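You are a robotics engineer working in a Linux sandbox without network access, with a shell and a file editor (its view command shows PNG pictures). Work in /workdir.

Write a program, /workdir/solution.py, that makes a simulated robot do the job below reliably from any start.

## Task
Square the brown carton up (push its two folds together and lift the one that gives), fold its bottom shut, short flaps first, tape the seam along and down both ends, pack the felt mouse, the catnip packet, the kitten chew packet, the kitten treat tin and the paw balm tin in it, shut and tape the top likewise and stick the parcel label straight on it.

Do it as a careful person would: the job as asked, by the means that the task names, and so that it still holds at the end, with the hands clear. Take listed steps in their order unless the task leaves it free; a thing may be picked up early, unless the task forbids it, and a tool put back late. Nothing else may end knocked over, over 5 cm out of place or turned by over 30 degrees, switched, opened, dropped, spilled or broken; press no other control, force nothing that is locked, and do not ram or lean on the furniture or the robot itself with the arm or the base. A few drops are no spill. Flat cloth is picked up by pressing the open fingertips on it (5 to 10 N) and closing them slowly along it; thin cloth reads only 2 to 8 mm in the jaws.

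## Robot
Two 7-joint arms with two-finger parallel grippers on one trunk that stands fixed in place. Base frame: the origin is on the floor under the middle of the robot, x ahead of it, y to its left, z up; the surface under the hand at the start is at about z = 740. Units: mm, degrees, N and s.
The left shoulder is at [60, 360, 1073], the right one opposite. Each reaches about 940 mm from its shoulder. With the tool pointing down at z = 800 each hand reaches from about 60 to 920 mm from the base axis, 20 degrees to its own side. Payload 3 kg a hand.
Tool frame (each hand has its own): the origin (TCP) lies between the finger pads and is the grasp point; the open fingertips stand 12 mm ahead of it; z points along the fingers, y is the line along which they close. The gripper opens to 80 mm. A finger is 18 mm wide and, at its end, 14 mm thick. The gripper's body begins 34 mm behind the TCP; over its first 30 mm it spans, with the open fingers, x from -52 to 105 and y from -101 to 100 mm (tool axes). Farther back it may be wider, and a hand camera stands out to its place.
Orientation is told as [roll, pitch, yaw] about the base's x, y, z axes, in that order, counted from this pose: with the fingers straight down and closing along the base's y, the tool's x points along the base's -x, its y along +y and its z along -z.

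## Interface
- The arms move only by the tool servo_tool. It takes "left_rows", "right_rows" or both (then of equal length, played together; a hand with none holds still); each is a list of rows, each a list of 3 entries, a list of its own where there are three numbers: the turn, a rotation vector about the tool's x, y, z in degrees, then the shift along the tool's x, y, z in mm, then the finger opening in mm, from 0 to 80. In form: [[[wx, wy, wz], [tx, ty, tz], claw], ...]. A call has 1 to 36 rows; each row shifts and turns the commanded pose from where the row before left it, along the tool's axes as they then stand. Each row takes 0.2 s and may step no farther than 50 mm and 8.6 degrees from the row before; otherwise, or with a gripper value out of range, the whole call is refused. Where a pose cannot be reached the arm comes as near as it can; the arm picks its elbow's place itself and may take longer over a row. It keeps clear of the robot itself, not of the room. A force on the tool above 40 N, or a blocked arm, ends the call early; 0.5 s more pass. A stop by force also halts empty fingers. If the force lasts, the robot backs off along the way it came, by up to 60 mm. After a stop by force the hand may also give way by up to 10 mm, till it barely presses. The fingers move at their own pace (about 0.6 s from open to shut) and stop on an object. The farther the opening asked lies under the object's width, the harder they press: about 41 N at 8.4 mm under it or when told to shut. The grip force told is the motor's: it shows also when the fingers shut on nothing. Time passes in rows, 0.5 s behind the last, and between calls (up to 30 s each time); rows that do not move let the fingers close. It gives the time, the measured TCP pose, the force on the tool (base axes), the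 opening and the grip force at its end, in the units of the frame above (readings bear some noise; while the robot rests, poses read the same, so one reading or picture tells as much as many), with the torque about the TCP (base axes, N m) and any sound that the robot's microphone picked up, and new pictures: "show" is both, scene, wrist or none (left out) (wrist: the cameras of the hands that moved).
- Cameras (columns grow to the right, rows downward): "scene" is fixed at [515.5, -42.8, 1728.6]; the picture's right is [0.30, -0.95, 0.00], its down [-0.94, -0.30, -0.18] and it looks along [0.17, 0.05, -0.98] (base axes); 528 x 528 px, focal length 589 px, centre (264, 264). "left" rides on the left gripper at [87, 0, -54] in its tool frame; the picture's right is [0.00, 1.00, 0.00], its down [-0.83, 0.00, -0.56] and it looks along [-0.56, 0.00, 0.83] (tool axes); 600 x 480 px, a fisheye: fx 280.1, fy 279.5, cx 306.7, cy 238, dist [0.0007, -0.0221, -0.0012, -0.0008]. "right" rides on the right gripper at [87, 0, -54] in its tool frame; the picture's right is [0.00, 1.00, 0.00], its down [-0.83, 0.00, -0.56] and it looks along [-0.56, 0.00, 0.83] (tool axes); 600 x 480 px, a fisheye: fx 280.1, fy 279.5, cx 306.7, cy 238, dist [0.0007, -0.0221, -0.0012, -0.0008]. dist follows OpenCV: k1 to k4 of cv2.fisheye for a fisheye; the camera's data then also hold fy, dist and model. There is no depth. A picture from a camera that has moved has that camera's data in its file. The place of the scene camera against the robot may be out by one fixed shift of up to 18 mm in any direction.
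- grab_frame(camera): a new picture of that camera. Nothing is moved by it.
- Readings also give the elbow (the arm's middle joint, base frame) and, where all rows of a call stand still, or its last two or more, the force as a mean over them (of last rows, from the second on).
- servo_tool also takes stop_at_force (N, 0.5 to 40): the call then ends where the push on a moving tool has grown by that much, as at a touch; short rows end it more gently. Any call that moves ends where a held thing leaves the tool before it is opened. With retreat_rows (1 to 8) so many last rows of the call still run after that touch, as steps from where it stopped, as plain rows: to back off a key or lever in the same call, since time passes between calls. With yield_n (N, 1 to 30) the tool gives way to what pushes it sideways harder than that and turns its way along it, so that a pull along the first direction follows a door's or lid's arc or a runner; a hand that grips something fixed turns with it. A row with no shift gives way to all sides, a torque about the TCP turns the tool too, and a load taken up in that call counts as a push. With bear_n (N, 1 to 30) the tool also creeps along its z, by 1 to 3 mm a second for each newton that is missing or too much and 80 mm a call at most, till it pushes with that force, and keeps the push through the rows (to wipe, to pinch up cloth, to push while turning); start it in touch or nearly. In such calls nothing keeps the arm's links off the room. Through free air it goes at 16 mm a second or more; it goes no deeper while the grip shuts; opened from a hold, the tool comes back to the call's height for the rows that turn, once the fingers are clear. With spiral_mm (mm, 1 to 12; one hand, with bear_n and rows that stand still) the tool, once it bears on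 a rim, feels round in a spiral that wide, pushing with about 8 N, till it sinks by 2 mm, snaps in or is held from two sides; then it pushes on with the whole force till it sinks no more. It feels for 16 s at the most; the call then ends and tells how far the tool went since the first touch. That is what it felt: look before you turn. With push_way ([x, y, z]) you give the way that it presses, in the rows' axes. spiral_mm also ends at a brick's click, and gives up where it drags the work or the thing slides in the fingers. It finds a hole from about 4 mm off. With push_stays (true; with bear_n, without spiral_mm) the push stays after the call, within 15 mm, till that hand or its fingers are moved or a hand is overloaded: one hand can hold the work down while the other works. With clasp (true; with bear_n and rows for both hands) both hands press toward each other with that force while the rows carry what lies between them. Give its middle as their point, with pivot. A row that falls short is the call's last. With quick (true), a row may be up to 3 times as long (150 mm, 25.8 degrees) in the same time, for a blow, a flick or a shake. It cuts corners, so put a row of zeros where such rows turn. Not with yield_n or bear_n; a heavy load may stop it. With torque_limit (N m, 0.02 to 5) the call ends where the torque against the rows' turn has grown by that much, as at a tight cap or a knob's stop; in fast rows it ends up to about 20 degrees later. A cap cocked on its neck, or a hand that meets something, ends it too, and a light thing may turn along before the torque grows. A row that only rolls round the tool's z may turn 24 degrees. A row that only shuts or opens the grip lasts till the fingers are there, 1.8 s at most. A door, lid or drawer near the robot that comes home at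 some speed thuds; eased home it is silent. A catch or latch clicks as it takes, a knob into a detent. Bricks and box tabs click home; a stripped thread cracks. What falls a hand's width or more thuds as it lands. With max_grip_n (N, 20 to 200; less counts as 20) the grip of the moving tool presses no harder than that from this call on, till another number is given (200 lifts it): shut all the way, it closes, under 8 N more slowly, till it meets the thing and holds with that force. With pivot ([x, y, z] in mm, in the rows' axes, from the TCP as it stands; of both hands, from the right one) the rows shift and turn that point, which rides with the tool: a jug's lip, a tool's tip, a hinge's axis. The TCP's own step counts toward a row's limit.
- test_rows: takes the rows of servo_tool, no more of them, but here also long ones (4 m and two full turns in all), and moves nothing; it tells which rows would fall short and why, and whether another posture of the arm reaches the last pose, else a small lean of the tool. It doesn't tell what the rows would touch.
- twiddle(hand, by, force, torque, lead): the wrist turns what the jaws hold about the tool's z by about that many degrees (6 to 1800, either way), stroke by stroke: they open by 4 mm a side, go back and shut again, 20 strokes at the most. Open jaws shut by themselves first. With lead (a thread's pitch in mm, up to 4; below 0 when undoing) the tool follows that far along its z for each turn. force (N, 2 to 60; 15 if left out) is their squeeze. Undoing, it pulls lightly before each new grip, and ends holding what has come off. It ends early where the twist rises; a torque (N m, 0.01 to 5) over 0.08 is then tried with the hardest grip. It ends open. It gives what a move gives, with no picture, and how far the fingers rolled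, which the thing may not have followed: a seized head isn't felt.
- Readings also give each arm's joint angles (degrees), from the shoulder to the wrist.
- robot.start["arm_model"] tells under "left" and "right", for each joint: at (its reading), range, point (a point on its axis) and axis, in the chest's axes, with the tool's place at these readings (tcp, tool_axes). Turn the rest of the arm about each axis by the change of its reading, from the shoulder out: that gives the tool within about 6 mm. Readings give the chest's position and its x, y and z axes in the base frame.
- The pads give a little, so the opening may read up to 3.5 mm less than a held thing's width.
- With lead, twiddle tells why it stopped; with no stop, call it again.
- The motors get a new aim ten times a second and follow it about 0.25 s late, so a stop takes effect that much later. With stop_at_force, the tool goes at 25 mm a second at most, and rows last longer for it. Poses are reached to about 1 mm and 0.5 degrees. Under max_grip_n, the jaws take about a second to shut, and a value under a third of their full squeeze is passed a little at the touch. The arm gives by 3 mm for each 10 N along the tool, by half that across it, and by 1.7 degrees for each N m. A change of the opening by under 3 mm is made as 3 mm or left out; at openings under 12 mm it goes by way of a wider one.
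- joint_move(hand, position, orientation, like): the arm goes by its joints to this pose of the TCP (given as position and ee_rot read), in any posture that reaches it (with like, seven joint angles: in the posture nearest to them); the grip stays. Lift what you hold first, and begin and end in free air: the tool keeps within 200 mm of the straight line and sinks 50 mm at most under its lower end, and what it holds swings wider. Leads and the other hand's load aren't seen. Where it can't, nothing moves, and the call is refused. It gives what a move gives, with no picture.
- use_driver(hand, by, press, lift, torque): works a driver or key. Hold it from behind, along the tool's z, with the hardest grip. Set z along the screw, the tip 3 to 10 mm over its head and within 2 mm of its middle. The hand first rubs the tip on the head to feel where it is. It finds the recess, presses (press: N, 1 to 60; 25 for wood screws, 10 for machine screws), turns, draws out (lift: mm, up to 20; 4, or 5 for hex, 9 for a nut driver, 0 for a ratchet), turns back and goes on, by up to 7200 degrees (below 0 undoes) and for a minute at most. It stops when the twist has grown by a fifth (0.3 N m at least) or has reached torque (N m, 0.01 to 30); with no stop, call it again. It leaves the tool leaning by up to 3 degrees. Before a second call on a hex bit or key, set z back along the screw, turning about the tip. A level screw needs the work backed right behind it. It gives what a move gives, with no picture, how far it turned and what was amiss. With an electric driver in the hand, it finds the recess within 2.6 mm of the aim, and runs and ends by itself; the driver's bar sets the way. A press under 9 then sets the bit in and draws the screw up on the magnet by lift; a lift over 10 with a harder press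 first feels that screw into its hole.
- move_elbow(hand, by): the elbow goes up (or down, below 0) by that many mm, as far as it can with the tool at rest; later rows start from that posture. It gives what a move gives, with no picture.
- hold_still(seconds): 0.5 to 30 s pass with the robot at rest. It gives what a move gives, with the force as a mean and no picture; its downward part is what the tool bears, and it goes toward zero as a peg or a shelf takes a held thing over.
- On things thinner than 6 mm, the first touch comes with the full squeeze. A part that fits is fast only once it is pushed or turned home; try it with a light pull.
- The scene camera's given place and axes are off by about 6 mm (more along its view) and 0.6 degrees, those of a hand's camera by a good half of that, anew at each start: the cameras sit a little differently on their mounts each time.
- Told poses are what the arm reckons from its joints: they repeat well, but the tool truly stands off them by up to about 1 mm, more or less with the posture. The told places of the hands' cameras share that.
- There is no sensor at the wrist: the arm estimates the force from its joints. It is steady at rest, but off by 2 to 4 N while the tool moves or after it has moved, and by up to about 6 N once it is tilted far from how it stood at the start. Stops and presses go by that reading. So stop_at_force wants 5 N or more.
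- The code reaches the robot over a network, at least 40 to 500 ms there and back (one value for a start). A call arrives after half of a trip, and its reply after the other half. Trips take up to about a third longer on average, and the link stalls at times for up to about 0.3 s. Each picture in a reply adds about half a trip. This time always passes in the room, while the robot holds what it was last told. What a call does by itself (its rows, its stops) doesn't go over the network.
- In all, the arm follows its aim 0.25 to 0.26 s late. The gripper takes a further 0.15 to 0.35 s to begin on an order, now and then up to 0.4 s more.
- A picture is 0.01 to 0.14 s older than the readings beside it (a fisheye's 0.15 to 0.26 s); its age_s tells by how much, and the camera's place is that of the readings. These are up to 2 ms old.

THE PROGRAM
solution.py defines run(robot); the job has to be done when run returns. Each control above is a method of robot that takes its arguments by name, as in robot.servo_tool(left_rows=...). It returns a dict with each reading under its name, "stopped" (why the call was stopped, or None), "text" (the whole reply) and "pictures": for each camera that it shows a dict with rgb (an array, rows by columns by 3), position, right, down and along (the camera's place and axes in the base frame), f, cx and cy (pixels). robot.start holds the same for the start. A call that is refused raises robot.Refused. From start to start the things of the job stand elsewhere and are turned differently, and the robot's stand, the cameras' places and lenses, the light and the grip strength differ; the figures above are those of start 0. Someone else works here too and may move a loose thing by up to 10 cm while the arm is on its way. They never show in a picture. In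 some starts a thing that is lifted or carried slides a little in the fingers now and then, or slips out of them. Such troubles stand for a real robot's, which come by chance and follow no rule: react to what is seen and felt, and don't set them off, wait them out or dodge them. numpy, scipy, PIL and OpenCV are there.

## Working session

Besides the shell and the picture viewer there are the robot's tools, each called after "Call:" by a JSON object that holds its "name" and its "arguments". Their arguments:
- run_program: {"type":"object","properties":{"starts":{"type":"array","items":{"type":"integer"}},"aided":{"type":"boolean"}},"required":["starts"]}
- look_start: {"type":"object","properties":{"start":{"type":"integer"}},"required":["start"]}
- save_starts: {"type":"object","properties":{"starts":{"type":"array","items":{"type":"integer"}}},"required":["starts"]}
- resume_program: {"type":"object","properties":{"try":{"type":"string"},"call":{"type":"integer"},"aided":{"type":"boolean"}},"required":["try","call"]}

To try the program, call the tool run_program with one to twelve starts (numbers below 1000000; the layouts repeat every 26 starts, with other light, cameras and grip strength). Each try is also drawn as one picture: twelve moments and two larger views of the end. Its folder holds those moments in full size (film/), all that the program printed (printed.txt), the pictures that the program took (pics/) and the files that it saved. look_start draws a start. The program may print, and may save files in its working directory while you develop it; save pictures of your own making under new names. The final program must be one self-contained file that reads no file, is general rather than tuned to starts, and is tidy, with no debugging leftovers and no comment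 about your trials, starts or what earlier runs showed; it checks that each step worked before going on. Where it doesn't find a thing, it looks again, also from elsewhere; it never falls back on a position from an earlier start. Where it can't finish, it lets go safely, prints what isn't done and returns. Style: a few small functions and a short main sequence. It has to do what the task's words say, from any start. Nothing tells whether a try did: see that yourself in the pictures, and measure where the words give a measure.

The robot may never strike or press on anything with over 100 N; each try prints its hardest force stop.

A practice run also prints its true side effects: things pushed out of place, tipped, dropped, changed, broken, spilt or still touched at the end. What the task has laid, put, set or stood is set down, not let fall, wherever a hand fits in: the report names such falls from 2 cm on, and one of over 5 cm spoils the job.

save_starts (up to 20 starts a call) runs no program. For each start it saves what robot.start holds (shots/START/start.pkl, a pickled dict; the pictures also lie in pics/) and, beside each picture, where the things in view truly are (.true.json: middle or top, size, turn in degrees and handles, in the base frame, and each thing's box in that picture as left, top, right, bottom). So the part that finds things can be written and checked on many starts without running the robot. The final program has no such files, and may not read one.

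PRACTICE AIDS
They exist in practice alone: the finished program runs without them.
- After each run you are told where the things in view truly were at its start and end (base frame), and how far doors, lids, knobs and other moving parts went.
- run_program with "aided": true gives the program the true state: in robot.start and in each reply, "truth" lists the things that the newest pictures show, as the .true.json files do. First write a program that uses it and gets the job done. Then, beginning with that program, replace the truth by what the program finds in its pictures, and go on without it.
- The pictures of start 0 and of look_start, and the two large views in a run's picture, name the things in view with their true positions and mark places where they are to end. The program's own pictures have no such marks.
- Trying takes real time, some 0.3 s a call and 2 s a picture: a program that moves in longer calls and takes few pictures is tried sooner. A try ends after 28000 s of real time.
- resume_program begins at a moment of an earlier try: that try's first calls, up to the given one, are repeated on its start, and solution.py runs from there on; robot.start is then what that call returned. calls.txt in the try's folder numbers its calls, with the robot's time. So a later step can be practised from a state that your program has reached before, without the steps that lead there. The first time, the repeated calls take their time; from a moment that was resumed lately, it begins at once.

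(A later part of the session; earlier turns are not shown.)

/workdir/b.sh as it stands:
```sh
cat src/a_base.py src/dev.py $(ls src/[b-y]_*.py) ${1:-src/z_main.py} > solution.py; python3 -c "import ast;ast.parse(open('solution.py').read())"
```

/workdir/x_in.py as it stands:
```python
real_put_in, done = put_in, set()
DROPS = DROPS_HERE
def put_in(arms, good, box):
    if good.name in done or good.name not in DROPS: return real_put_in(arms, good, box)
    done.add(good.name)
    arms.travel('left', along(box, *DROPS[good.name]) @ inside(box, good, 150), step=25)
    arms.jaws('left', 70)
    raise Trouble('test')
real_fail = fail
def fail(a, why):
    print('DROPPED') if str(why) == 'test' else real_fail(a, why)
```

```bash
cd /workdir && grep -E "STEP|DROPPED|FAILED|packed|in box|^rest|swept|NOTE" runs/102_*/log.txt | cut -c1-210
```

```text
STEP #0 t=404 pack the felt mouse
rest 774.0 #22 t=451 l[ 578.7 -138.2  773.8] F[-0.9 -1.9  0.4] w16 q[ 28  56  20  81 -22  47 -54]
swept #27 t=461 l[ 578.9 -137.9  777.5] F[ 1.2 -1.1  0.1] w80 q[ 29  55  19  82 -22  47 -54]
   packed felt[ 60. -15. -72.] y-124 t57
   in box felt mouse 1400
STEP #33 t=468 pack the catnip packet
   #51 NOTE heard: thud
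DROPPED
STEP #57 t=515 pack the catnip packet
   packed felt[ 60. -15. -72.] y-124 t57 catnip[  1.  -3. -72.] y-110 t0
   in box catnip packet 2832
STEP #61 t=523 pack the kitten chew packet
   #79 NOTE heard: thud
DROPPED
STEP #84 t=569 pack the kitten chew packet
   packed felt[ 92. -34. -73.] y-135 t0 catnip[ -3.  -2. -72.] y-107 t0 chew[ 68.  15. -68.] y-134 t180
   in box kitten chew packet 3920
STEP #88 t=576 pack the kitten treat tin
rest 786.7 #108 t=620 l[571.6 -77.4 813.2] F[ 0.5 -1.8  2.4] w50 q[ 45  60  -7  60   3  87 107]
rest 786.7 #113 t=634 l[568.6 -77.9 813.5] F[ 0.4 -1.4  2.1] w50 q[ 45  60  -7  60   3  87 107]
   packed felt[ 96. -32. -73.] y-135 t0 catnip[  1.  -2. -72.] y-109 t0 chew[ 71.  17. -68.] y-133 t180 treat[-71.  41. -60.] y66 t89
   in box kitten treat tin 908
STEP #122 t=648 pack the paw balm tin
rest 779.0 #142 t=690 l[595.9 -92.4 797.4] F[-0.8 -2.5  0.6] w41 q[ 53  51 -14  84   0  51 115]
rest 779.0 #147 t=704 l[596.6 -96.2 797.2] F[-0.4 -0.1  0.5] w41 q[ 53  51 -13  83  -1  52 114]
   packed felt[ 96. -33. -73.] y-135 t0 catnip[  1.  -3. -73.] y-109 t0 chew[ 71.  15. -68.] y-133 t180 treat[-71.  42. -60.] y65 t89 balm[  5.  37. -43.] y40 t0
   in box paw balm tin 1376
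STEP #154 t=712 shut and tape its top
   #244 NOTE heard: snap
```

```bash
cd /workdir && sh b.sh
```

```text
(no output)
```

Call:
{"name": "run_program", "arguments": {"starts": [74,75,76,77,79,80,81,82,83,84,85,86], "aided": true}}

```text
start 74: the program ran to its end; ended at 665 s after 325 calls; force stops 0; side effects: none; picture: runs/103_start74/film.png
truly, at the start (base frame, mm): brown carton middle [678.0, -39.0, 742.0], turned -86.0 degrees; felt mouse middle [711.0, 123.0, 762.0], turned 0.0 degrees; brown carton inside top [639.0, -42.0, 828.0], turned -86.0 degrees; catnip packet middle [886.0, 263.0, 766.0], turned -88.0 degrees; kitten chew packet middle [802.0, 265.0, 767.0], turned -93.0 degrees; kitten treat tin middle [886.0, 143.0, 771.0], turned -90.0 degrees; paw balm tin middle [806.0, 165.0, 764.0], turned -90.0 degrees; parcel label middle [633.0, 247.0, 825.0], turned -90.0 degrees; label feeder middle [659.0, 247.0, 787.0], turned -90.0 degrees; brown carton back bottom flap middle [601.0, -215.0, 752.0], turned to 0.1 degrees (shut 90.0, open 0.0); goods board middle [750.0, 205.0, 745.0], turned -90.0 degrees; tea towel middle [500.0, 652.0, 882.0], its own corners [[333.0, 765.0, 880.0], [335.0, 761.0, 882.0], [342.0, 762.0, 883.0], [346.0, 762.0, 886.0]], 27% lying open; brown carton right bottom flap middle [606.0, -239.0, 745.0], turned to -0.1 degrees (shut 90.0, open 0.0); brown carton front bottom flap middle [590.0, -45.0, 742.0], turned to 0.0 degrees (shut 90.0, open 0.0); brown carton left bottom flap middle [592.0, -20.0, 749.0], turned to 0.1 degrees (shut 90.0, open 0.0); brown carton back wall middle [689.0, -209.0, 752.0], turned to 178.0 degrees (shut 90.0, open 0.0)
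truly, at the end (base frame, mm): brown carton middle [548.0, -193.0, 871.0], turned -20.0 degrees; felt mouse middle [711.0, 123.0, 762.0], turned 0.0 degrees; brown carton inside top [578.0, -112.0, 911.0], turned -20.0 degrees; catnip packet middle [886.0, 263.0, 766.0], turned -88.0 degrees; kitten chew packet middle [802.0, 265.0, 767.0], turned -93.0 degrees; kitten treat tin middle [886.0, 143.0, 771.0], turned -90.0 degrees; paw balm tin middle [806.0, 165.0, 764.0], turned -90.0 degrees; parcel label middle [633.0, 247.0, 825.0], turned -90.0 degrees; brown carton front bottom flap middle [560.0, -161.0, 944.0], turned to 52.3 degrees (shut 90.0, open 0.0); brown carton right bottom flap middle [643.0, -136.0, 915.0], turned to 87.7 degrees (shut 90.0, open 0.0); brown carton right wall middle [684.0, -151.0, 871.0], turned to 89.6 degrees (shut 90.0, open 0.0); label feeder middle [659.0, 247.0, 787.0], turned -90.0 degrees; brown carton back bottom flap middle [598.0, -62.0, 944.0], turned to 52.3 degrees (shut 90.0, open 0.0); brown carton left bottom flap middle [514.0, -88.0, 915.0], turned to 87.7 degrees (shut 90.0, open 0.0); tea towel middle [500.0, 652.0, 882.0], its own corners [[333.0, 765.0, 880.0], [335.0, 761.0, 882.0], [342.0, 762.0, 883.0], [346.0, 762.0, 886.0]], 27% lying open; brown carton front top flap middle [548.0, -192.0, 783.0], turned to 0.6 degrees (shut 90.0, open 0.0)
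truly, parts that move: brown carton back bottom flap turns from 90 (shut) to 0 (open) degrees: 0.1 at the start, -35.3 to 90.3 on the way, 52.3 at the end; brown carton right bottom flap turns from 90 (shut) to 0 (open) degrees: -0.1 at the start, -0.1 to 90.6 on the way, 87.7 at the end; brown carton front bottom flap turns from 90 (shut) to 0 (open) degrees: 0 at the start, -1.5 to 90.3 on the way, 52.3 at the end; brown carton left bottom flap turns from 90 (shut) to 0 (open) degrees: 0.1 at the start, 0.1 to 90.6 on the way, 87.7 at the end; brown carton back wall turns from 90 (shut) to 0 (open) degrees: 178 at the start, 55.9 to 178 on the way, 90.4 at the end; brown carton right wall turns from 90 (shut) to 0 (open) degrees: 2 at the start, 2 to 124.1 on the way, 89.6 at the end; brown carton left wall turns from 90 (shut) to 0 (open) degrees: 2 at the start, 2 to 124.1 on the way, 89.6 at the end; brown carton right top flap turns from 90 (shut) to 0 (open) degrees: -0.1 at the start, -0.1 to 0.2 on the way, 0.1 at the end
FAILED #105 t=244 stopped in row 23 (right hand): the held thing left the tool; the commanded pose is now th | move:148 < go:153 < tape_seam:973 < shut_and_tape:1024
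FAILED #141 t=316 the tape gun cannot be found | find:435 < see_gun:903 < take_gun:913 < shut_and_tape:1023
FAILED #176 t=380 the tape gun cannot be found | find:435 < see_gun:903 < take_gun:913 < shut_and_tape:1023
FAILED #212 t=452 the tape gun cannot be found | find:435 < see_gun:903 < take_gun:913 < shut_and_tape:1023
FAILED #247 t=523 the tape gun cannot be found | find:435 < see_gun:903 < take_gun:913 < shut_and_tape:1023
FAILED #282 t=588 the tape gun cannot be found | find:435 < see_gun:903 < take_gun:913 < shut_and_tape:1023
FAILED #317 t=653 the tape gun cannot be found | find:435 < see_gun:903 < take_gun:913 < shut_and_tape:1023
Not done: shut and tape its bottom, lay it over, stand it upright, pack the felt mouse, pack the catnip packet, pack the kitten chew packet, pack the kitten treat tin, pack the paw balm tin, shut and tape its top, stick the label on.

start 75: the program ran to its end; ended at 1032 s after 548 calls; force stops 0; side effects: none; picture: runs/103_start75/film.png
truly, at the start (base frame, mm): brown carton middle [630.0, 5.0, 742.0], turned -78.0 degrees; felt mouse middle [661.0, 173.0, 762.0], turned 0.0 degrees; brown carton inside top [591.0, -3.0, 828.0], turned -78.0 degrees; catnip packet middle [836.0, 313.0, 766.0], turned -88.0 degrees; kitten chew packet middle [752.0, 315.0, 767.0], turned -93.0 degrees; kitten treat tin middle [836.0, 193.0, 771.0], turned -90.0 degrees; paw balm tin middle [756.0, 215.0, 764.0], turned -90.0 degrees; parcel label middle [583.0, 297.0, 825.0], turned -90.0 degrees; label feeder middle [609.0, 297.0, 787.0], turned -90.0 degrees; brown carton left bottom flap middle [541.0, 12.0, 749.0], turned to 0.0 degrees (shut 90.0, open 0.0); brown carton front bottom flap middle [543.0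, -14.0, 742.0], turned to 0.0 degrees (shut 90.0, open 0.0); brown carton back bottom flap middle [577.0, -180.0, 752.0], turned to 0.0 degrees (shut 90.0, open 0.0); brown carton left wall middle [625.0, 29.0, 749.0], turned to 2.0 degrees (shut 90.0, open 0.0); brown carton right bottom flap middle [586.0, -204.0, 745.0], turned to -0.0 degrees (shut 90.0, open 0.0); brown carton back wall middle [664.0, -162.0, 752.0], turned to 178.0 degrees (shut 90.0, open 0.0); tea towel middle [450.0, 702.0, 882.0], its own corners [[283.0, 815.0, 880.0], [285.0, 811.0, 882.0], [292.0, 812.0, 883.0], [296.0, 812.0, 886.0]], 27% lying open
truly, at the end (base frame, mm): brown carton middle [601.0, -215.0, 787.0], turned 160.0 degrees; parcel label middle [611.0, -172.0, 835.0], turned -109.0 degrees; label feeder middle [609.0, 297.0, 787.0], turned -90.0 degrees; brown carton front top flap middle [615.0, -175.0, 833.0], turned to 90.1 degrees (shut 90.0, open 0.0); blue tape gun middle [690.0, -419.0, 779.0], turned 12.0 degrees; brown carton left top flap middle [691.0, -157.0, 829.0], turned to 89.8 degrees (shut 90.0, open 0.0); tape gun board middle [697.0, -418.0, 745.0], turned -81.0 degrees; brown carton right top flap middle [563.0, -108.0, 829.0], turned to 89.8 degrees (shut 90.0, open 0.0); goods board middle [700.0, 255.0, 745.0], turned -90.0 degrees; brown carton back top flap middle [638.0, -90.0, 833.0], turned to 90.1 degrees (shut 90.0, open 0.0); brown carton left wall middle [732.0, -170.0, 787.0], turned to 87.7 degrees (shut 90.0, open 0.0); brown carton right wall middle [521.0, -95.0, 787.0], turned to 87.7 degrees (shut 90.0, open 0.0)
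truly, parts that move: brown carton left bottom flap turns from 90 (shut) to 0 (open) degrees: 0 at the start, 0 to 91.2 on the way, 89.7 at the end; brown carton front bottom flap turns from 90 (shut) to 0 (open) degrees: 0 at the start, -1.5 to 90.3 on the way, 90 at the end; brown carton back bottom flap turns from 90 (shut) to 0 (open) degrees: 0 at the start, -35.3 to 90.3 on the way, 90 at the end; brown carton left wall turns from 90 (shut) to 0 (open) degrees: 2 at the start, 2 to 124.9 on the way, 87.7 at the end; brown carton right bottom flap turns from 90 (shut) to 0 (open) degrees: -0 at the start, -0 to 91.2 on the way, 89.7 at the end; brown carton back wall turns from 90 (shut) to 0 (open) degrees: 178 at the start, 55.1 to 178 on the way, 92.3 at the end; brown carton right wall turns from 90 (shut) to 0 (open) degrees: 2 at the start, 2 to 124.9 on the way, 87.7 at the end; brown carton left top flap turns from 90 (shut) to 0 (open) degrees: 0 at the start, -1.5 to 91.1 on the way, 89.8 at the end
FAILED #299 t=567 stopped in row 4 (left hand): the held thing left the tool; the commanded pose is now the  | move:148 < pick:1273 < pack:1339
FAILED #361 t=673 stopped in row 4 (left hand): the held thing left the tool; the commanded pose is now the  | move:148 < pick:1272 < pack:1339
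peek labelled [ 627.1 -132.2  -20.    -2.6] (array([ -1.5, -42.9,   0.7]), np.float64(1.0), 0) l F[ 0.2  1.5 -0.1] w14.4 r F[-0.3 -0.2  0.6] w44.0
The parcel is done.

start 76: the program ran to its end; ended at 967 s after 485 calls; force stops 0; side effects: none; picture: runs/103_start76/film.png
truly, at the start (base frame, mm): brown carton middle [675.0, -8.0, 742.0], turned -88.0 degrees; felt mouse middle [661.0, 173.0, 762.0], turned 0.0 degrees; brown carton inside top [635.0, -10.0, 828.0], turned -88.0 degrees; catnip packet middle [836.0, 313.0, 766.0], turned -88.0 degrees; kitten chew packet middle [752.0, 315.0, 767.0], turned -93.0 degrees; kitten treat tin middle [836.0, 193.0, 771.0], turned -90.0 degrees; paw balm tin middle [756.0, 215.0, 764.0], turned -90.0 degrees; parcel label middle [583.0, 297.0, 825.0], turned -90.0 degrees; brown carton back bottom flap middle [592.0, -182.0, 752.0], turned to 0.0 degrees (shut 90.0, open 0.0); brown carton back wall middle [681.0, -178.0, 752.0], turned to 178.0 degrees (shut 90.0, open 0.0); label feeder middle [609.0, 297.0, 787.0], turned -90.0 degrees; brown carton back top flap middle [770.0, -175.0, 752.0], turned to 0.0 degrees (shut 90.0, open 0.0); brown carton front bottom flap middle [586.0, -12.0, 742.0], turned to 0.0 degrees (shut 90.0, open 0.0); brown carton left bottom flap middle [589.0, 13.0, 749.0], turned to 0.0 degrees (shut 90.0, open 0.0); brown carton left wall middle [674.0, 17.0, 749.0], turned to 2.0 degrees (shut 90.0, open 0.0); brown carton front top flap middle [763.0, -5.0, 742.0], turned to 0.0 degrees (shut 90.0, open 0.0)
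truly, at the end (base frame, mm): brown carton middle [601.0, -214.0, 787.0], turned 160.0 degrees; parcel label middle [611.0, -171.0, 835.0], turned -110.0 degrees; label feeder middle [609.0, 297.0, 787.0], turned -90.0 degrees; brown carton front top flap middle [616.0, -173.0, 833.0], turned to 90.2 degrees (shut 90.0, open 0.0); blue tape gun middle [697.0, -455.0, 779.0], turned -1.0 degrees; brown carton left top flap middle [692.0, -156.0, 829.0], turned to 89.9 degrees (shut 90.0, open 0.0); tape gun board middle [705.0, -453.0, 745.0], turned -94.0 degrees; brown carton right top flap middle [564.0, -107.0, 829.0], turned to 89.9 degrees (shut 90.0, open 0.0); goods board middle [700.0, 255.0, 745.0], turned -90.0 degrees; brown carton back top flap middle [640.0, -89.0, 833.0], turned to 90.2 degrees (shut 90.0, open 0.0); brown carton left wall middle [733.0, -170.0, 787.0], turned to 87.9 degrees (shut 90.0, open 0.0); brown carton right wall middle [523.0, -93.0, 787.0], turned to 87.9 degrees (shut 90.0, open 0.0)
truly, parts that move: brown carton back bottom flap turns from 90 (shut) to 0 (open) degrees: 0 at the start, -34.9 to 90.2 on the way, 90 at the end; brown carton back wall turns from 90 (shut) to 0 (open) degrees: 178 at the start, 55.6 to 178 on the way, 92.1 at the end; brown carton back top flap turns from 90 (shut) to 0 (open) degrees: 0 at the start, -34.9 to 90.3 on the way, 90.2 at the end; brown carton front bottom flap turns from 90 (shut) to 0 (open) degrees: 0 at the start, -1.5 to 90.3 on the way, 90 at the end; brown carton left bottom flap turns from 90 (shut) to 0 (open) degrees: 0 at the start, 0 to 91.2 on the way, 89.7 at the end; brown carton left wall turns from 90 (shut) to 0 (open) degrees: 2 at the start, 2 to 124.4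 on the way, 87.9 at the end; brown carton front top flap turns from 90 (shut) to 0 (open) degrees: 0 at the start, -1.5 to 90.3 on the way, 90.2 at the end; brown carton right wall turns from 90 (shut) to 0 (open) degrees: 2 at the start, 2 to 124.4 on the way, 87.9 at the end
peek labelled [ 628.  -131.5  -20.    -1.9] (array([ -2.5, -42.9,   0.7]), np.float64(0.0), 0) l F[-0.1 -1.7 -0.1] w14.5 r F[-1.9 -1.7  1.8] w43.9
The parcel is done.

start 77: the program ran to its end; ended at 1061 s after 479 calls; force stops 0; side effects: none; picture: runs/103_start77/film.png
truly, at the start (base frame, mm): felt mouse middle [661.0, 173.0, 762.0], turned 0.0 degrees; brown carton inside top [597.0, 5.0, 828.0], turned -100.0 degrees; catnip packet middle [836.0, 313.0, 766.0], turned -88.0 degrees; kitten chew packet middle [752.0, 315.0, 767.0], turned -93.0 degrees; kitten treat tin middle [836.0, 193.0, 771.0], turned -90.0 degrees; paw balm tin middle [756.0, 215.0, 764.0], turned -90.0 degrees; parcel label middle [583.0, 297.0, 825.0], turned -90.0 degrees; brown carton back wall middle [605.0, -169.0, 752.0], turned to 178.0 degrees (shut 90.0, open 0.0); brown carton right wall middle [601.0, -194.0, 745.0], turned to 2.0 degrees (shut 90.0, open 0.0); brown carton back top flap middle [693.0, -185.0, 752.0], turned to 0.0 degrees (shut 90.0, open 0.0); brown carton back bottom flap middle [518.0, -153.0, 752.0], turned to 0.0 degrees (shut 90.0, open 0.0); brown carton right top flap middle [684.0, -209.0, 745.0], turned to -0.0 degrees (shut 90.0, open 0.0); brown carton right bottom flap middle [517.0, -178.0, 745.0], turned to -0.0 degrees (shut 90.0, open 0.0); brown carton left wall middle [641.0, 23.0, 749.0], turned to 2.0 degrees (shut 90.0, open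 0.0); label feeder middle [609.0, 297.0, 787.0], turned -90.0 degrees; brown carton front top flap middle [724.0, -18.0, 742.0], turned to 0.0 degrees (shut 90.0, open 0.0)
truly, at the end (base frame, mm): brown carton middle [604.0, -217.0, 787.0], turned 160.0 degrees; parcel label middle [614.0, -174.0, 835.0], turned -111.0 degrees; label feeder middle [609.0, 297.0, 787.0], turned -90.0 degrees; brown carton front top flap middle [618.0, -176.0, 833.0], turned to 90.2 degrees (shut 90.0, open 0.0); blue tape gun middle [657.0, -441.0, 779.0], turned 2.0 degrees; brown carton left top flap middle [694.0, -159.0, 829.0], turned to 89.9 degrees (shut 90.0, open 0.0); tape gun board middle [664.0, -443.0, 745.0], turned -90.0 degrees; brown carton right top flap middle [566.0, -110.0, 829.0], turned to 89.9 degrees (shut 90.0, open 0.0); goods board middle [700.0, 255.0, 745.0], turned -90.0 degrees; brown carton back top flap middle [641.0, -92.0, 833.0], turned to 90.2 degrees (shut 90.0, open 0.0); brown carton left wall middle [735.0, -171.0, 787.0], turned to 87.7 degrees (shut 90.0, open 0.0); tea towel middle [450.0, 702.0, 882.0], its own corners [[283.0, 815.0, 880.0], [285.0, 811.0, 882.0], [292.0, 812.0, 883.0], [296.0, 812.0, 886.0]], 27% lying open; brown carton right wall middle [525.0, -96.0, 787.0], turned to 87.7 degrees (shut 90.0, open 0.0)
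truly, parts that move: brown carton back wall turns from 90 (shut) to 0 (open) degrees: 178 at the start, 55.7 to 178 on the way, 92.3 at the end; brown carton right wall turns from 90 (shut) to 0 (open) degrees: 2 at the start, 2 to 124.3 on the way, 87.7 at the end; brown carton back top flap turns from 90 (shut) to 0 (open) degrees: 0 at the start, -34.9 to 90.3 on the way, 90.2 at the end; brown carton back bottom flap turns from 90 (shut) to 0 (open) degrees: 0 at the start, -35.5 to 90.3 on the way, 90 at the end; brown carton right top flap turns from 90 (shut) to 0 (open) degrees: -0 at the start, -1.2 to 91.3 on the way, 89.9 at the end; brown carton right bottom flap turns from 90 (shut) to 0 (open) degrees: -0 at the start, -0 to 91.1 on the way, 89.7 at the end; brown carton left wall turns from 90 (shut) to 0 (open) degrees: 2 at the start, 2 to 124.3 on the way, 87.7 at the end; brown carton front top flap turns from 90 (shut) to 0 (open) degrees: 0 at the start, -1.5 to 90.3 on the way, 90.2 at the end
peek labelled [ 629.9 -134.2  -20.    -2.7] (array([ -1.4, -42.9,   0.7]), np.float64(-1.0), 0) l F[ 0.3  1.6 -1.5] w14.4 r F[-0.9 -1.7  1.4] w44.0
The parcel is done.

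start 79: the program ran to its end; ended at 872 s after 472 calls; force stops 0; side effects: none; picture: runs/103_start79/film.png
truly, at the start (base frame, mm): brown carton middle [667.0, 25.0, 742.0], turned -110.0 degrees; felt mouse middle [661.0, 223.0, 762.0], turned 0.0 degrees; brown carton inside top [630.0, 39.0, 828.0], turned -110.0 degrees; catnip packet middle [836.0, 363.0, 766.0], turned -88.0 degrees; kitten chew packet middle [752.0, 365.0, 767.0], turned -93.0 degrees; kitten treat tin middle [836.0, 243.0, 771.0], turned -90.0 degrees; paw balm tin middle [756.0, 265.0, 764.0], turned -90.0 degrees; parcel label middle [583.0, 347.0, 825.0], turned -90.0 degrees; brown carton back bottom flap middle [525.0, -103.0, 752.0], turned to 0.0 degrees (shut 90.0, open 0.0); brown carton back wall middle [608.0, -134.0, 752.0], turned to 178.0 degrees (shut 90.0, open 0.0); label feeder middle [609.0, 347.0, 787.0], turned -90.0 degrees; brown carton front bottom flap middle [584.0, 56.0, 742.0], turned to 0.0 degrees (shut 90.0, open 0.0); brown carton left bottom flap middle [596.0, 78.0, 749.0], turned to 0.0 degrees (shut 90.0, open 0.0); brown carton back top flap middle [691.0, -165.0, 752.0], turned to 0.0 degrees (shut 90.0, open 0.0); brown carton left wall middle [676.0, 49.0, 749.0], turned to 2.0 degrees (shut 90.0, open 0.0); brown carton front top flap middle [750.0, -5.0, 742.0], turned to 0.0 degrees (shut 90.0, open 0.0)
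truly, at the end (base frame, mm): brown carton middle [565.0, -195.0, 787.0], turned 162.0 degrees; felt mouse middle [660.0, -113.0, 760.0], turned -77.0 degrees; catnip packet middle [504.0, -116.0, 763.0], turned -107.0 degrees; kitten chew packet middle [582.0, -152.0, 763.0], turned -109.0 degrees; kitten treat tin middle [911.0, 67.0, 765.0], turned -58.0 degrees; paw balm tin middle [756.0, 283.0, 764.0], turned -54.0 degrees; parcel label middle [583.0, 347.0, 825.0], turned -90.0 degrees; brown carton front top flap middle [565.0, -195.0, 876.0], turned to 0.0 degrees (shut 90.0, open 0.0); label feeder middle [609.0, 347.0, 787.0], turned -90.0 degrees; brown carton left top flap middle [695.0, -147.0, 872.0], turned to -0.0 degrees (shut 90.0, open 0.0); blue tape gun middle [683.0, -359.0, 779.0], turned 4.0 degrees; tape gun board middle [692.0, -360.0, 745.0], turned -88.0 degrees; goods board middle [700.0, 305.0, 745.0], turned -90.0 degrees; brown carton right top flap middle [482.0, -77.0, 872.0], turned to -1.3 degrees (shut 90.0, open 0.0); brown carton left wall middle [695.0, -147.0, 787.0], turned to 87.7 degrees (shut 90.0, open 0.0); brown carton front bottom flap middle [578.0, -154.0, 742.0], turned to 90.1 degrees (shut 90.0, open 0.0)
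truly, parts that move: brown carton back bottom flap turns from 90 (shut) to 0 (open) degrees: 0 at the start, -35.4 to 90.3 on the way, 90.1 at the end; brown carton back wall turns from 90 (shut) to 0 (open) degrees: 178 at the start, 55 to 178 on the way, 92.3 at the end; brown carton front bottom flap turns from 90 (shut) to 0 (open) degrees: 0 at the start, -1.5 to 90.3 on the way, 90.1 at the end; brown carton left bottom flap turns from 90 (shut) to 0 (open) degrees: 0 at the start, 0 to 91 on the way, 89.8 at the end; brown carton back top flap turns from 90 (shut) to 0 (open) degrees: 0 at the start, -34.5 to 0.9 on the way, -29.5 at the end; brown carton left wall turns from 90 (shut) to 0 (open) degrees: 2 at the start, 2 to 125 on the way, 87.7 at the end; brown carton front top flap turns from 90 (shut) to 0 (open) degrees: 0 at the start, 0 to 1.5 on the way, 0 at the end; brown carton right bottom flap turns from 90 (shut) to 0 (open) degrees: -0 at the start, -0 to 91 on the way, 89.8 at the end
FAILED #299 t=577 stopped in row 4 (left hand): the held thing left the tool; the commanded pose is now the  | move:148 < go:153 < travel:163 < put_in:1288 < pack:1341
FAILED #326 t=620 a pose was out of reach | move:148 < pick:1264 < pack:1339
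FAILED #360 t=682 a pose was out of reach | move:148 < pick:1264 < pack:1339
FAILED #386 t=725 a pose was out of reach | move:148 < pick:1264 < pack:1339
FAILED #412 t=770 a pose was out of reach | move:148 < pick:1264 < pack:1339
FAILED #438 t=814 a pose was out of reach | move:148 < pick:1264 < pack:1339
FAILED #464 t=860 a pose was out of reach | move:148 < pick:1264 < pack:1339
Not done: pack the kitten treat tin, pack the paw balm tin, shut and tape its top, stick the label on.

start 80: the program ran to its end; ended at 1080 s after 485 calls; force stops 0; side effects: none; picture: runs/103_start80/film.png
truly, at the start (base frame, mm): brown carton middle [713.0, -43.0, 742.0], turned -108.0 degrees; felt mouse middle [664.0, 127.0, 762.0], turned -1.0 degrees; brown carton inside top [676.0, -31.0, 828.0], turned -108.0 degrees; catnip packet middle [841.0, 265.0, 766.0], turned -89.0 degrees; kitten chew packet middle [757.0, 268.0, 767.0], turned -94.0 degrees; kitten treat tin middle [839.0, 145.0, 771.0], turned -91.0 degrees; paw balm tin middle [760.0, 168.0, 764.0], turned -91.0 degrees; parcel label middle [587.0, 252.0, 825.0], turned -91.0 degrees; brown carton back wall middle [661.0, -205.0, 752.0], turned to 178.0 degrees (shut 90.0, open 0.0); label feeder middle [613.0, 251.0, 787.0], turned -91.0 degrees; brown carton back bottom flap middle [577.0, -178.0, 752.0], turned to 0.0 degrees (shut 90.0, open 0.0); brown carton right bottom flap middle [573.0, -203.0, 745.0], turned to -0.0 degrees (shut 90.0, open 0.0); brown carton back top flap middle [746.0, -232.0, 752.0], turned to 0.0 degrees (shut 90.0, open 0.0); blue tape gun middle [687.0, -432.0, 779.0], turned 1.0 degrees; tape gun board middle [692.0, -431.0, 745.0], turned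 -91.0 degrees; goods board middle [704.0, 208.0, 745.0], turned -91.0 degrees
truly, at the end (base frame, mm): brown carton middle [603.0, -215.0, 787.0], turned 160.0 degrees; parcel label middle [616.0, -169.0, 835.0], turned -110.0 degrees; brown carton front top flap middle [618.0, -174.0, 833.0], turned to 90.1 degrees (shut 90.0, open 0.0); label feeder middle [613.0, 251.0, 787.0], turned -91.0 degrees; blue tape gun middle [685.0, -434.0, 779.0], turned 2.0 degrees; brown carton left top flap middle [693.0, -156.0, 829.0], turned to 89.8 degrees (shut 90.0, open 0.0); tape gun board middle [692.0, -431.0, 745.0], turned -91.0 degrees; brown carton right top flap middle [565.0, -107.0, 829.0], turned to 89.8 degrees (shut 90.0, open 0.0); brown carton back top flap middle [641.0, -90.0, 833.0], turned to 90.1 degrees (shut 90.0, open 0.0); brown carton left wall middle [735.0, -169.0, 787.0], turned to 87.7 degrees (shut 90.0, open 0.0); goods board middle [704.0, 208.0, 745.0], turned -91.0 degrees; brown carton right wall middle [524.0, -94.0, 787.0], turned to 87.7 degrees (shut 90.0, open 0.0)
truly, parts that move: brown carton back wall turns from 90 (shut) to 0 (open) degrees: 178 at the start, 55.4 to 178 on the way, 92.3 at the end; brown carton back bottom flap turns from 90 (shut) to 0 (open) degrees: 0 at the start, -35.1 to 90.3 on the way, 90 at the end; brown carton right bottom flap turns from 90 (shut) to 0 (open) degrees: -0 at the start, -0 to 91 on the way, 89.7 at the end; brown carton back top flap turns from 90 (shut) to 0 (open) degrees: 0 at the start, -35 to 90.3 on the way, 90.1 at the end; brown carton front bottom flap turns from 90 (shut) to 0 (open) degrees: 0 at the start, -1.5 to 90.3 on the way, 90 at the end; brown carton left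 bottom flap turns from 90 (shut) to 0 (open) degrees: 0 at the start, -0.1 to 90.9 on the way, 89.7 at the end; brown carton right top flap turns from 90 (shut) to 0 (open) degrees: -0 at the start, -1.3 to 90.8 on the way, 89.8 at the end; brown carton right wall turns from 90 (shut) to 0 (open) degrees: 2 at the start, 2 to 124.6 on the way, 87.7 at the end
peek labelled [ 628.9 -132.2  -20.    -2.7] (array([  0.4, -39. ,   0.7]), np.float64(0.0), 0) l F[-0.7 -1.6 -2.1] w14.4 r F[0.7 0.  0.1] w44.1
The parcel is done.

start 81: the program ran to its end; ended at 1080 s after 554 calls; force stops 0; side effects: none; picture: runs/103_start81/film.png
truly, at the start (base frame, mm): brown carton middle [673.0, -16.0, 742.0], turned -83.0 degrees; felt mouse middle [661.0, 173.0, 762.0], turned 0.0 degrees; brown carton inside top [634.0, -21.0, 828.0], turned -83.0 degrees; catnip packet middle [836.0, 313.0, 766.0], turned -88.0 degrees; kitten chew packet middle [752.0, 315.0, 767.0], turned -93.0 degrees; kitten treat tin middle [836.0, 193.0, 771.0], turned -90.0 degrees; paw balm tin middle [756.0, 215.0, 764.0], turned -90.0 degrees; parcel label middle [583.0, 297.0, 825.0], turned -90.0 degrees; brown carton front bottom flap middle [585.0, -27.0, 742.0], turned to 0.0 degrees (shut 90.0, open 0.0); brown carton left bottom flap middle [585.0, -2.0, 749.0], turned to 0.0 degrees (shut 90.0, open 0.0); brown carton back bottom flap middle [606.0, -196.0, 752.0], turned to 0.0 degrees (shut 90.0, open 0.0); brown carton right bottom flap middle [613.0, -220.0, 745.0], turned to -0.0 degrees (shut 90.0, open 0.0); brown carton left wall middle [670.0, 9.0, 749.0], turned to 2.0 degrees (shut 90.0, open 0.0); brown carton back wall middle [694.0, -185.0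, 752.0], turned to 178.0 degrees (shut 90.0, open 0.0); brown carton right wall middle [697.0, -210.0, 745.0], turned to 2.0 degrees (shut 90.0, open 0.0); label feeder middle [609.0, 297.0, 787.0], turned -90.0 degrees
truly, at the end (base frame, mm): brown carton middle [600.0, -215.0, 787.0], turned 160.0 degrees; parcel label middle [614.0, -171.0, 835.0], turned -110.0 degrees; label feeder middle [609.0, 297.0, 787.0], turned -90.0 degrees; blue tape gun middle [666.0, -386.0, 779.0], turned 10.0 degrees; brown carton front top flap middle [615.0, -175.0, 833.0], turned to 90.2 degrees (shut 90.0, open 0.0); brown carton left top flap middle [691.0, -158.0, 829.0], turned to 89.9 degrees (shut 90.0, open 0.0); tape gun board middle [673.0, -385.0, 745.0], turned -83.0 degrees; brown carton right top flap middle [563.0, -107.0, 829.0], turned to 89.9 degrees (shut 90.0, open 0.0); goods board middle [700.0, 255.0, 745.0], turned -90.0 degrees; brown carton back top flap middle [639.0, -90.0, 833.0], turned to 90.2 degrees (shut 90.0, open 0.0); brown carton left wall middle [732.0, -171.0, 787.0], turned to 87.7 degrees (shut 90.0, open 0.0); brown carton right wall middle [522.0, -94.0, 787.0], turned to 87.7 degrees (shut 90.0, open 0.0)
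truly, parts that move: brown carton front bottom flap turns from 90 (shut) to 0 (open) degrees: 0 at the start, -1.5 to 90.3 on the way, 90 at the end; brown carton left bottom flap turns from 90 (shut) to 0 (open) degrees: 0 at the start, 0 to 91.2 on the way, 89.7 at the end; brown carton back bottom flap turns from 90 (shut) to 0 (open) degrees: 0 at the start, -35 to 90.3 on the way, 90 at the end; brown carton right bottom flap turns from 90 (shut) to 0 (open) degrees: -0 at the start, -0 to 91 on the way, 89.7 at the end; brown carton left wall turns from 90 (shut) to 0 (open) degrees: 2 at the start, 2 to 125 on the way, 87.7 at the end; brown carton back wall turns from 90 (shut) to 0 (open) degrees: 178 at the start, 55 to 178 on the way, 92.3 at the end; brown carton right wall turns from 90 (shut) to 0 (open) degrees: 2 at the start, 2 to 125 on the way, 87.7 at the end; brown carton right top flap turns from 90 (shut) to 0 (open) degrees: -0 at the start, -0.9 to 91 on the way, 89.9 at the end
FAILED #26 t=48 the fingers do not get down beside the carton's fold | seat_fingers:626 < bend_creases:633 < square_up:652
FAILED #51 t=103 the fingers do not get down beside the carton's fold | seat_fingers:626 < bend_creases:633 < square_up:652
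peek labelled [ 627.  -132.5  -20.    -1.9] (array([  1. , -40.6,   0.7]), np.float64(0.0), 0) l F[-1.5  1.2 -0.1] w14.4 r F[-0.4  0.6  0.2] w44.2
The parcel is done.

start 82: the program ran to its end; ended at 1096 s after 482 calls; force stops 0; side effects: none; picture: runs/103_start82/film.png
truly, at the start (base frame, mm): brown carton middle [627.0, -23.0, 742.0], turned -56.0 degrees; felt mouse middle [661.0, 173.0, 762.0], turned 0.0 degrees; brown carton inside top [594.0, -46.0, 828.0], turned -56.0 degrees; catnip packet middle [836.0, 313.0, 766.0], turned -88.0 degrees; kitten chew packet middle [752.0, 315.0, 767.0], turned -93.0 degrees; kitten treat tin middle [836.0, 193.0, 771.0], turned -90.0 degrees; paw balm tin middle [756.0, 215.0, 764.0], turned -90.0 degrees; parcel label middle [583.0, 297.0, 825.0], turned -90.0 degrees; label feeder middle [609.0, 297.0, 787.0], turned -90.0 degrees; brown carton left bottom flap middle [542.0, -50.0, 749.0], turned to 0.0 degrees (shut 90.0, open 0.0); brown carton front bottom flap middle [553.0, -73.0, 742.0], turned to 0.0 degrees (shut 90.0, open 0.0); brown carton left wall middle [613.0, -3.0, 749.0], turned to 2.0 degrees (shut 90.0, open 0.0); brown carton back bottom flap middle [647.0, -214.0, 752.0], turned to 0.0 degrees (shut 90.0, open 0.0); brown carton left top flap middle [683.0, 45.0, 749.0], turned to 0.0 degrees (shut 90.0, open 0.0); goods board middle [700.0, 255.0, 745.0], turned -90.0 degrees; brown carton back wall middle [721.0, -165.0, 752.0], turned to 178.0 degrees (shut 90.0, open 0.0)
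truly, at the end (base frame, mm): brown carton middle [601.0, -214.0, 787.0], turned 161.0 degrees; parcel label middle [611.0, -171.0, 835.0], turned -109.0 degrees; label feeder middle [609.0, 297.0, 787.0], turned -90.0 degrees; blue tape gun middle [661.0, -443.0, 779.0], turned 10.0 degrees; brown carton front top flap middle [615.0, -174.0, 833.0], turned to 90.1 degrees (shut 90.0, open 0.0); brown carton left top flap middle [691.0, -155.0, 829.0], turned to 89.9 degrees (shut 90.0, open 0.0); tape gun board middle [670.0, -444.0, 745.0], turned -84.0 degrees; brown carton right top flap middle [562.0, -107.0, 829.0], turned to 89.9 degrees (shut 90.0, open 0.0); goods board middle [700.0, 255.0, 745.0], turned -90.0 degrees; brown carton back top flap middle [638.0, -89.0, 833.0], turned to 90.1 degrees (shut 90.0, open 0.0); brown carton left wall middle [732.0, -168.0, 787.0], turned to 87.7 degrees (shut 90.0, open 0.0); tea towel middle [450.0, 702.0, 882.0], its own corners [[283.0, 815.0, 880.0], [285.0, 811.0, 882.0], [292.0, 812.0, 883.0], [296.0, 812.0, 886.0]], 27% lying open; brown carton right wall middle [521.0, -94.0, 787.0], turned to 87.7 degrees (shut 90.0, open 0.0)
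truly, parts that move: brown carton left bottom flap turns from 90 (shut) to 0 (open) degrees: 0 at the start, 0 to 91.9 on the way, 89.7 at the end; brown carton front bottom flap turns from 90 (shut) to 0 (open) degrees: 0 at the start, -1.5 to 90.3 on the way, 90 at the end; brown carton left wall turns from 90 (shut) to 0 (open) degrees: 2 at the start, 2 to 124.7 on the way, 87.7 at the end; brown carton back bottom flap turns from 90 (shut) to 0 (open) degrees: 0 at the start, -35.3 to 90.3 on the way, 90 at the end; brown carton left top flap turns from 90 (shut) to 0 (open) degrees: 0 at the start, -1.4 to 91.4 on the way, 89.9 at the end; brown carton back wall turns from 90 (shut) to 0 (open) degrees: 178 at the start, 55.3 to 178 on the way, 92.3 at the end; brown carton front top flap turns from 90 (shut) to 0 (open) degrees: 0 at the start, -1.5 to 90.3 on the way, 90.1 at the end; brown carton right bottom flap turns from 90 (shut) to 0 (open) degrees: -0 at the start, -0 to 92 on the way, 89.7 at the end
peek labelled [ 626.5 -131.   -19.    -2. ] (array([ -1.6, -42.8,   0.7]), np.float64(0.0), 0) l F[-0.3 -0.1  0.9] w14.4 r F[-0.6  0.9 -1.9] w44.1
The parcel is done.

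start 83: the program ran to its end; ended at 1019 s after 501 calls; force stops 0; side effects: none; picture: runs/103_start83/film.png
truly, at the start (base frame, mm): brown carton middle [714.0, -48.0, 742.0], turned -81.0 degrees; felt mouse middle [717.0, 126.0, 762.0], turned 0.0 degrees; brown carton inside top [675.0, -54.0, 828.0], turned -81.0 degrees; catnip packet middle [892.0, 266.0, 766.0], turned -88.0 degrees; kitten chew packet middle [808.0, 268.0, 767.0], turned -93.0 degrees; kitten treat tin middle [892.0, 146.0, 771.0], turned -90.0 degrees; paw balm tin middle [812.0, 168.0, 764.0], turned -90.0 degrees; parcel label middle [639.0, 250.0, 825.0], turned -90.0 degrees; label feeder middle [665.0, 250.0, 787.0], turned -90.0 degrees; brown carton back bottom flap middle [652.0, -229.0, 752.0], turned to 0.0 degrees (shut 90.0, open 0.0); brown carton right bottom flap middle [660.0, -254.0, 745.0], turned to -0.0 degrees (shut 90.0, open 0.0); brown carton front bottom flap middle [626.0, -61.0, 742.0], turned to 0.0 degrees (shut 90.0, open 0.0); brown carton left bottom flap middle [626.0, -36.0, 749.0], turned to 0.0 degrees (shut 90.0, open 0.0); brown carton back wall middle [740.0, -216.0, 752.0], turned to 178.0 degrees (shut 90.0, open 0.0); goods board middle [756.0, 208.0, 745.0], turned -90.0 degrees; brown carton right wall middle [744.0, -241.0, 745.0], turned to 2.0 degrees (shut 90.0, open 0.0)
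truly, at the end (base frame, mm): brown carton middle [602.0, -216.0, 787.0], turned 160.0 degrees; parcel label middle [614.0, -170.0, 835.0], turned -110.0 degrees; brown carton front top flap middle [616.0, -175.0, 833.0], turned to 90.2 degrees (shut 90.0, open 0.0); label feeder middle [665.0, 250.0, 787.0], turned -90.0 degrees; blue tape gun middle [715.0, -454.0, 779.0], turned -10.0 degrees; brown carton left top flap middle [692.0, -158.0, 829.0], turned to 89.9 degrees (shut 90.0, open 0.0); tape gun board middle [721.0, -454.0, 745.0], turned -103.0 degrees; brown carton right top flap middle [564.0, -108.0, 829.0], turned to 89.9 degrees (shut 90.0, open 0.0); brown carton back top flap middle [640.0, -91.0, 833.0], turned to 90.2 degrees (shut 90.0, open 0.0); brown carton left wall middle [733.0, -171.0, 787.0], turned to 87.8 degrees (shut 90.0, open 0.0); goods board middle [756.0, 208.0, 745.0], turned -90.0 degrees; brown carton right wall middle [523.0, -95.0, 787.0], turned to 87.8 degrees (shut 90.0, open 0.0); ironing board middle [400.0, 650.0, 439.0], turned 0.0 degrees
truly, parts that move: brown carton back bottom flap turns from 90 (shut) to 0 (open) degrees: 0 at the start, -35.3 to 90.3 on the way, 90 at the end; brown carton right bottom flap turns from 90 (shut) to 0 (open) degrees: -0 at the start, -0 to 91.5 on the way, 89.7 at the end; brown carton front bottom flap turns from 90 (shut) to 0 (open) degrees: 0 at the start, -1.5 to 90.3 on the way, 90 at the end; brown carton left bottom flap turns from 90 (shut) to 0 (open) degrees: 0 at the start, 0 to 91.6 on the way, 89.7 at the end; brown carton back wall turns from 90 (shut) to 0 (open) degrees: 178 at the start, 54.9 to 178 on the way, 92.2 at the end; brown carton right wall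 turns from 90 (shut) to 0 (open) degrees: 2 at the start, 2 to 125.1 on the way, 87.8 at the end; brown carton back top flap turns from 90 (shut) to 0 (open) degrees: 0 at the start, -34.8 to 90.3 on the way, 90.2 at the end; brown carton right top flap turns from 90 (shut) to 0 (open) degrees: -0 at the start, -1.2 to 91.8 on the way, 89.9 at the end
peek labelled [ 628.4 -133.3  -20.    -2.4] (array([ -1. , -39.4,   0.7]), np.float64(0.0), 0) l F[0.7 2.4 0.2] w14.2 r F[ 0.7 -0.6  0.8] w43.9
The parcel is done.

start 84: the program ran to its end; ended at 935 s after 495 calls; force stops 0; side effects: none; picture: runs/103_start84/film.png
truly, at the start (base frame, mm): brown carton middle [720.0, 2.0, 742.0], turned -105.0 degrees; felt mouse middle [661.0, 173.0, 762.0], turned 0.0 degrees; brown carton inside top [681.0, 12.0, 828.0], turned -105.0 degrees; catnip packet middle [836.0, 313.0, 766.0], turned -88.0 degrees; kitten chew packet middle [752.0, 315.0, 767.0], turned -93.0 degrees; kitten treat tin middle [836.0, 193.0, 771.0], turned -90.0 degrees; paw balm tin middle [756.0, 215.0, 764.0], turned -90.0 degrees; parcel label middle [583.0, 297.0, 825.0], turned -90.0 degrees; tea towel middle [450.0, 702.0, 882.0], its own corners [[283.0, 815.0, 880.0], [285.0, 811.0, 882.0], [292.0, 812.0, 883.0], [296.0, 812.0, 886.0]], 27% lying open; ironing board middle [350.0, 700.0, 439.0], turned 0.0 degrees; brown carton back bottom flap middle [589.0, -139.0, 752.0], turned to 0.0 degrees (shut 90.0, open 0.0); brown carton right bottom flap middle [587.0, -164.0, 745.0], turned to -0.0 degrees (shut 90.0, open 0.0); brown carton front bottom flap middle [634.0, 25.0, 742.0], turned to 0.0 degrees (shut 90.0, open 0.0); brown carton left bottom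 flap middle [644.0, 49.0, 749.0], turned to 0.0 degrees (shut 90.0, open 0.0); brown carton back wall middle [675.0, -162.0, 752.0], turned to 178.0 degrees (shut 90.0, open 0.0)
truly, at the end (base frame, mm): brown carton middle [599.0, -214.0, 787.0], turned 160.0 degrees; parcel label middle [613.0, -171.0, 835.0], turned -109.0 degrees; label feeder middle [609.0, 297.0, 787.0], turned -90.0 degrees; blue tape gun middle [650.0, -382.0, 779.0], turned 3.0 degrees; brown carton front top flap middle [613.0, -173.0, 833.0], turned to 90.2 degrees (shut 90.0, open 0.0); tape gun board middle [657.0, -382.0, 745.0], turned -89.0 degrees; brown carton left top flap middle [689.0, -156.0, 829.0], turned to 89.9 degrees (shut 90.0, open 0.0); brown carton right top flap middle [561.0, -107.0, 829.0], turned to 89.9 degrees (shut 90.0, open 0.0); goods board middle [700.0, 255.0, 745.0], turned -90.0 degrees; brown carton back top flap middle [636.0, -89.0, 833.0], turned to 90.2 degrees (shut 90.0, open 0.0); brown carton left wall middle [730.0, -169.0, 787.0], turned to 87.7 degrees (shut 90.0, open 0.0); tea towel middle [450.0, 702.0, 882.0], its own corners [[283.0, 815.0, 880.0], [285.0, 811.0, 882.0], [292.0, 812.0, 883.0], [296.0, 812.0, 886.0]], 27% lying open; brown carton right wall middle [520.0, -94.0, 787.0], turned to 87.7 degrees (shut 90.0, open 0.0)
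truly, parts that move: brown carton back bottom flap turns from 90 (shut) to 0 (open) degrees: 0 at the start, -35.3 to 90.3 on the way, 90 at the end; brown carton right bottom flap turns from 90 (shut) to 0 (open) degrees: -0 at the start, -0 to 90.6 on the way, 89.7 at the end; brown carton front bottom flap turns from 90 (shut) to 0 (open) degrees: 0 at the start, -1.5 to 90.3 on the way, 90 at the end; brown carton left bottom flap turns from 90 (shut) to 0 (open) degrees: 0 at the start, 0 to 90.8 on the way, 89.7 at the end; brown carton back wall turns from 90 (shut) to 0 (open) degrees: 178 at the start, 55.4 to 178 on the way, 92.3 at the end; brown carton back top flap turns from 90 (shut) to 0 (open) degrees: 0 at the start, -35.3 to 90.3 on the way, 90.2 at the end; brown carton right top flap turns from 90 (shut) to 0 (open) degrees: -0 at the start, -1.5 to 90.9 on the way, 89.9 at the end; brown carton right wall turns from 90 (shut) to 0 (open) degrees: 2 at the start, 2 to 124.6 on the way, 87.7 at the end
peek labelled [ 624.9 -131.2  -20.    -2.7] (array([  2.4, -41.5,   0.7]), np.float64(1.0), 0) l F[0.2 1.8 0.2] w14.4 r F[ 0.6 -0.2  0.6] w44.1
The parcel is done.

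start 85: the program ran to its end; ended at 1017 s after 488 calls; force stops 0; side effects: none; picture: runs/103_start85/film.png
truly, at the start (base frame, mm): brown carton middle [706.0, 20.0, 742.0], turned -95.0 degrees; felt mouse middle [661.0, 223.0, 762.0], turned 0.0 degrees; brown carton inside top [666.0, 23.0, 828.0], turned -95.0 degrees; catnip packet middle [836.0, 363.0, 766.0], turned -88.0 degrees; kitten chew packet middle [752.0, 365.0, 767.0], turned -93.0 degrees; kitten treat tin middle [836.0, 243.0, 771.0], turned -90.0 degrees; paw balm tin middle [756.0, 265.0, 764.0], turned -90.0 degrees; parcel label middle [583.0, 347.0, 825.0], turned -90.0 degrees; label feeder middle [609.0, 347.0, 787.0], turned -90.0 degrees; goods board middle [700.0, 305.0, 745.0], turned -90.0 degrees; brown carton back bottom flap middle [604.0, -142.0, 752.0], turned to 0.0 degrees (shut 90.0, open 0.0); brown carton right bottom flap middle [605.0, -168.0, 745.0], turned to -0.0 degrees (shut 90.0, open 0.0); brown carton front bottom flap middle [617.0, 27.0, 742.0], turned to 0.0 degrees (shut 90.0, open 0.0); brown carton left bottom flap middle [623.0, 52.0, 749.0], turned to 0.0 degrees (shut 90.0, open 0.0); brown carton back wall middle [692.0, -150.0, 752.0], turned to 178.0 degrees (shut 90.0, open 0.0); brown carton right wall middle [690.0, -175.0, 745.0], turned to 2.0 degrees (shut 90.0, open 0.0)
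truly, at the end (base frame, mm): brown carton middle [602.0, -216.0, 787.0], turned 160.0 degrees; parcel label middle [614.0, -171.0, 835.0], turned -109.0 degrees; label feeder middle [609.0, 347.0, 787.0], turned -90.0 degrees; blue tape gun middle [667.0, -381.0, 779.0], turned -10.0 degrees; brown carton front top flap middle [617.0, -175.0, 833.0], turned to 90.2 degrees (shut 90.0, open 0.0); tape gun board middle [675.0, -382.0, 745.0], turned -104.0 degrees; brown carton left top flap middle [692.0, -157.0, 829.0], turned to 89.9 degrees (shut 90.0, open 0.0); goods board middle [700.0, 305.0, 745.0], turned -90.0 degrees; brown carton right top flap middle [564.0, -108.0, 829.0], turned to 89.9 degrees (shut 90.0, open 0.0); brown carton back top flap middle [640.0, -90.0, 833.0], turned to 90.2 degrees (shut 90.0, open 0.0); brown carton left wall middle [734.0, -170.0, 787.0], turned to 87.7 degrees (shut 90.0, open 0.0); brown carton right wall middle [523.0, -95.0, 787.0], turned to 87.7 degrees (shut 90.0, open 0.0)
truly, parts that move: brown carton back bottom flap turns from 90 (shut) to 0 (open) degrees: 0 at the start, -35.2 to 90.3 on the way, 90 at the end; brown carton right bottom flap turns from 90 (shut) to 0 (open) degrees: -0 at the start, -0 to 91.4 on the way, 89.7 at the end; brown carton front bottom flap turns from 90 (shut) to 0 (open) degrees: 0 at the start, -1.5 to 90.3 on the way, 90 at the end; brown carton left bottom flap turns from 90 (shut) to 0 (open) degrees: 0 at the start, 0 to 91.9 on the way, 89.7 at the end; brown carton back wall turns from 90 (shut) to 0 (open) degrees: 178 at the start, 55.9 to 178 on the way, 92.3 at the end; brown carton right wall turns from 90 (shut) to 0 (open) degrees: 2 at the start, 2 to 124.1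 on the way, 87.7 at the end; brown carton right top flap turns from 90 (shut) to 0 (open) degrees: -0 at the start, -1.3 to 91.2 on the way, 89.9 at the end; brown carton left wall turns from 90 (shut) to 0 (open) degrees: 2 at the start, 2 to 124.1 on the way, 87.7 at the end
peek labelled [ 627.9 -133.2  -20.    -2.7] (array([ -0.2, -40.3,   0.7]), np.float64(1.0), 0) l F[-0.7 -0.5 -3.3] w14.4 r F[-1.5 -1.6 -0.3] w44.1
The parcel is done.

start 86: the program ran to its end; ended at 1023 s after 523 calls; force stops 0; side effects: none; picture: runs/103_start86/film.png
truly, at the start (base frame, mm): brown carton middle [739.0, 27.0, 742.0], turned -111.0 degrees; felt mouse middle [711.0, 223.0, 762.0], turned 0.0 degrees; brown carton inside top [702.0, 41.0, 828.0], turned -111.0 degrees; catnip packet middle [886.0, 363.0, 766.0], turned -88.0 degrees; kitten chew packet middle [802.0, 365.0, 767.0], turned -93.0 degrees; kitten treat tin middle [886.0, 243.0, 771.0], turned -90.0 degrees; paw balm tin middle [806.0, 265.0, 764.0], turned -90.0 degrees; parcel label middle [633.0, 347.0, 825.0], turned -90.0 degrees; brown carton back bottom flap middle [596.0, -100.0, 752.0], turned to 0.0 degrees (shut 90.0, open 0.0); brown carton right bottom flap middle [591.0, -125.0, 745.0], turned to -0.0 degrees (shut 90.0, open 0.0); brown carton back wall middle [679.0, -132.0, 752.0], turned to 178.0 degrees (shut 90.0, open 0.0); brown carton back top flap middle [762.0, -163.0, 752.0], turned to 0.0 degrees (shut 90.0, open 0.0); brown carton front bottom flap middle [656.0, 59.0, 742.0], turned to 0.0 degrees (shut 90.0, open 0.0); label feeder middle [659.0, 347.0, 787.0], turned -90.0 degrees; brown carton left bottom flap middle [669.0, 81.0, 749.0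], turned to 0.0 degrees (shut 90.0, open 0.0); brown carton left wall middle [748.0, 51.0, 749.0], turned to 2.0 degrees (shut 90.0, open 0.0)
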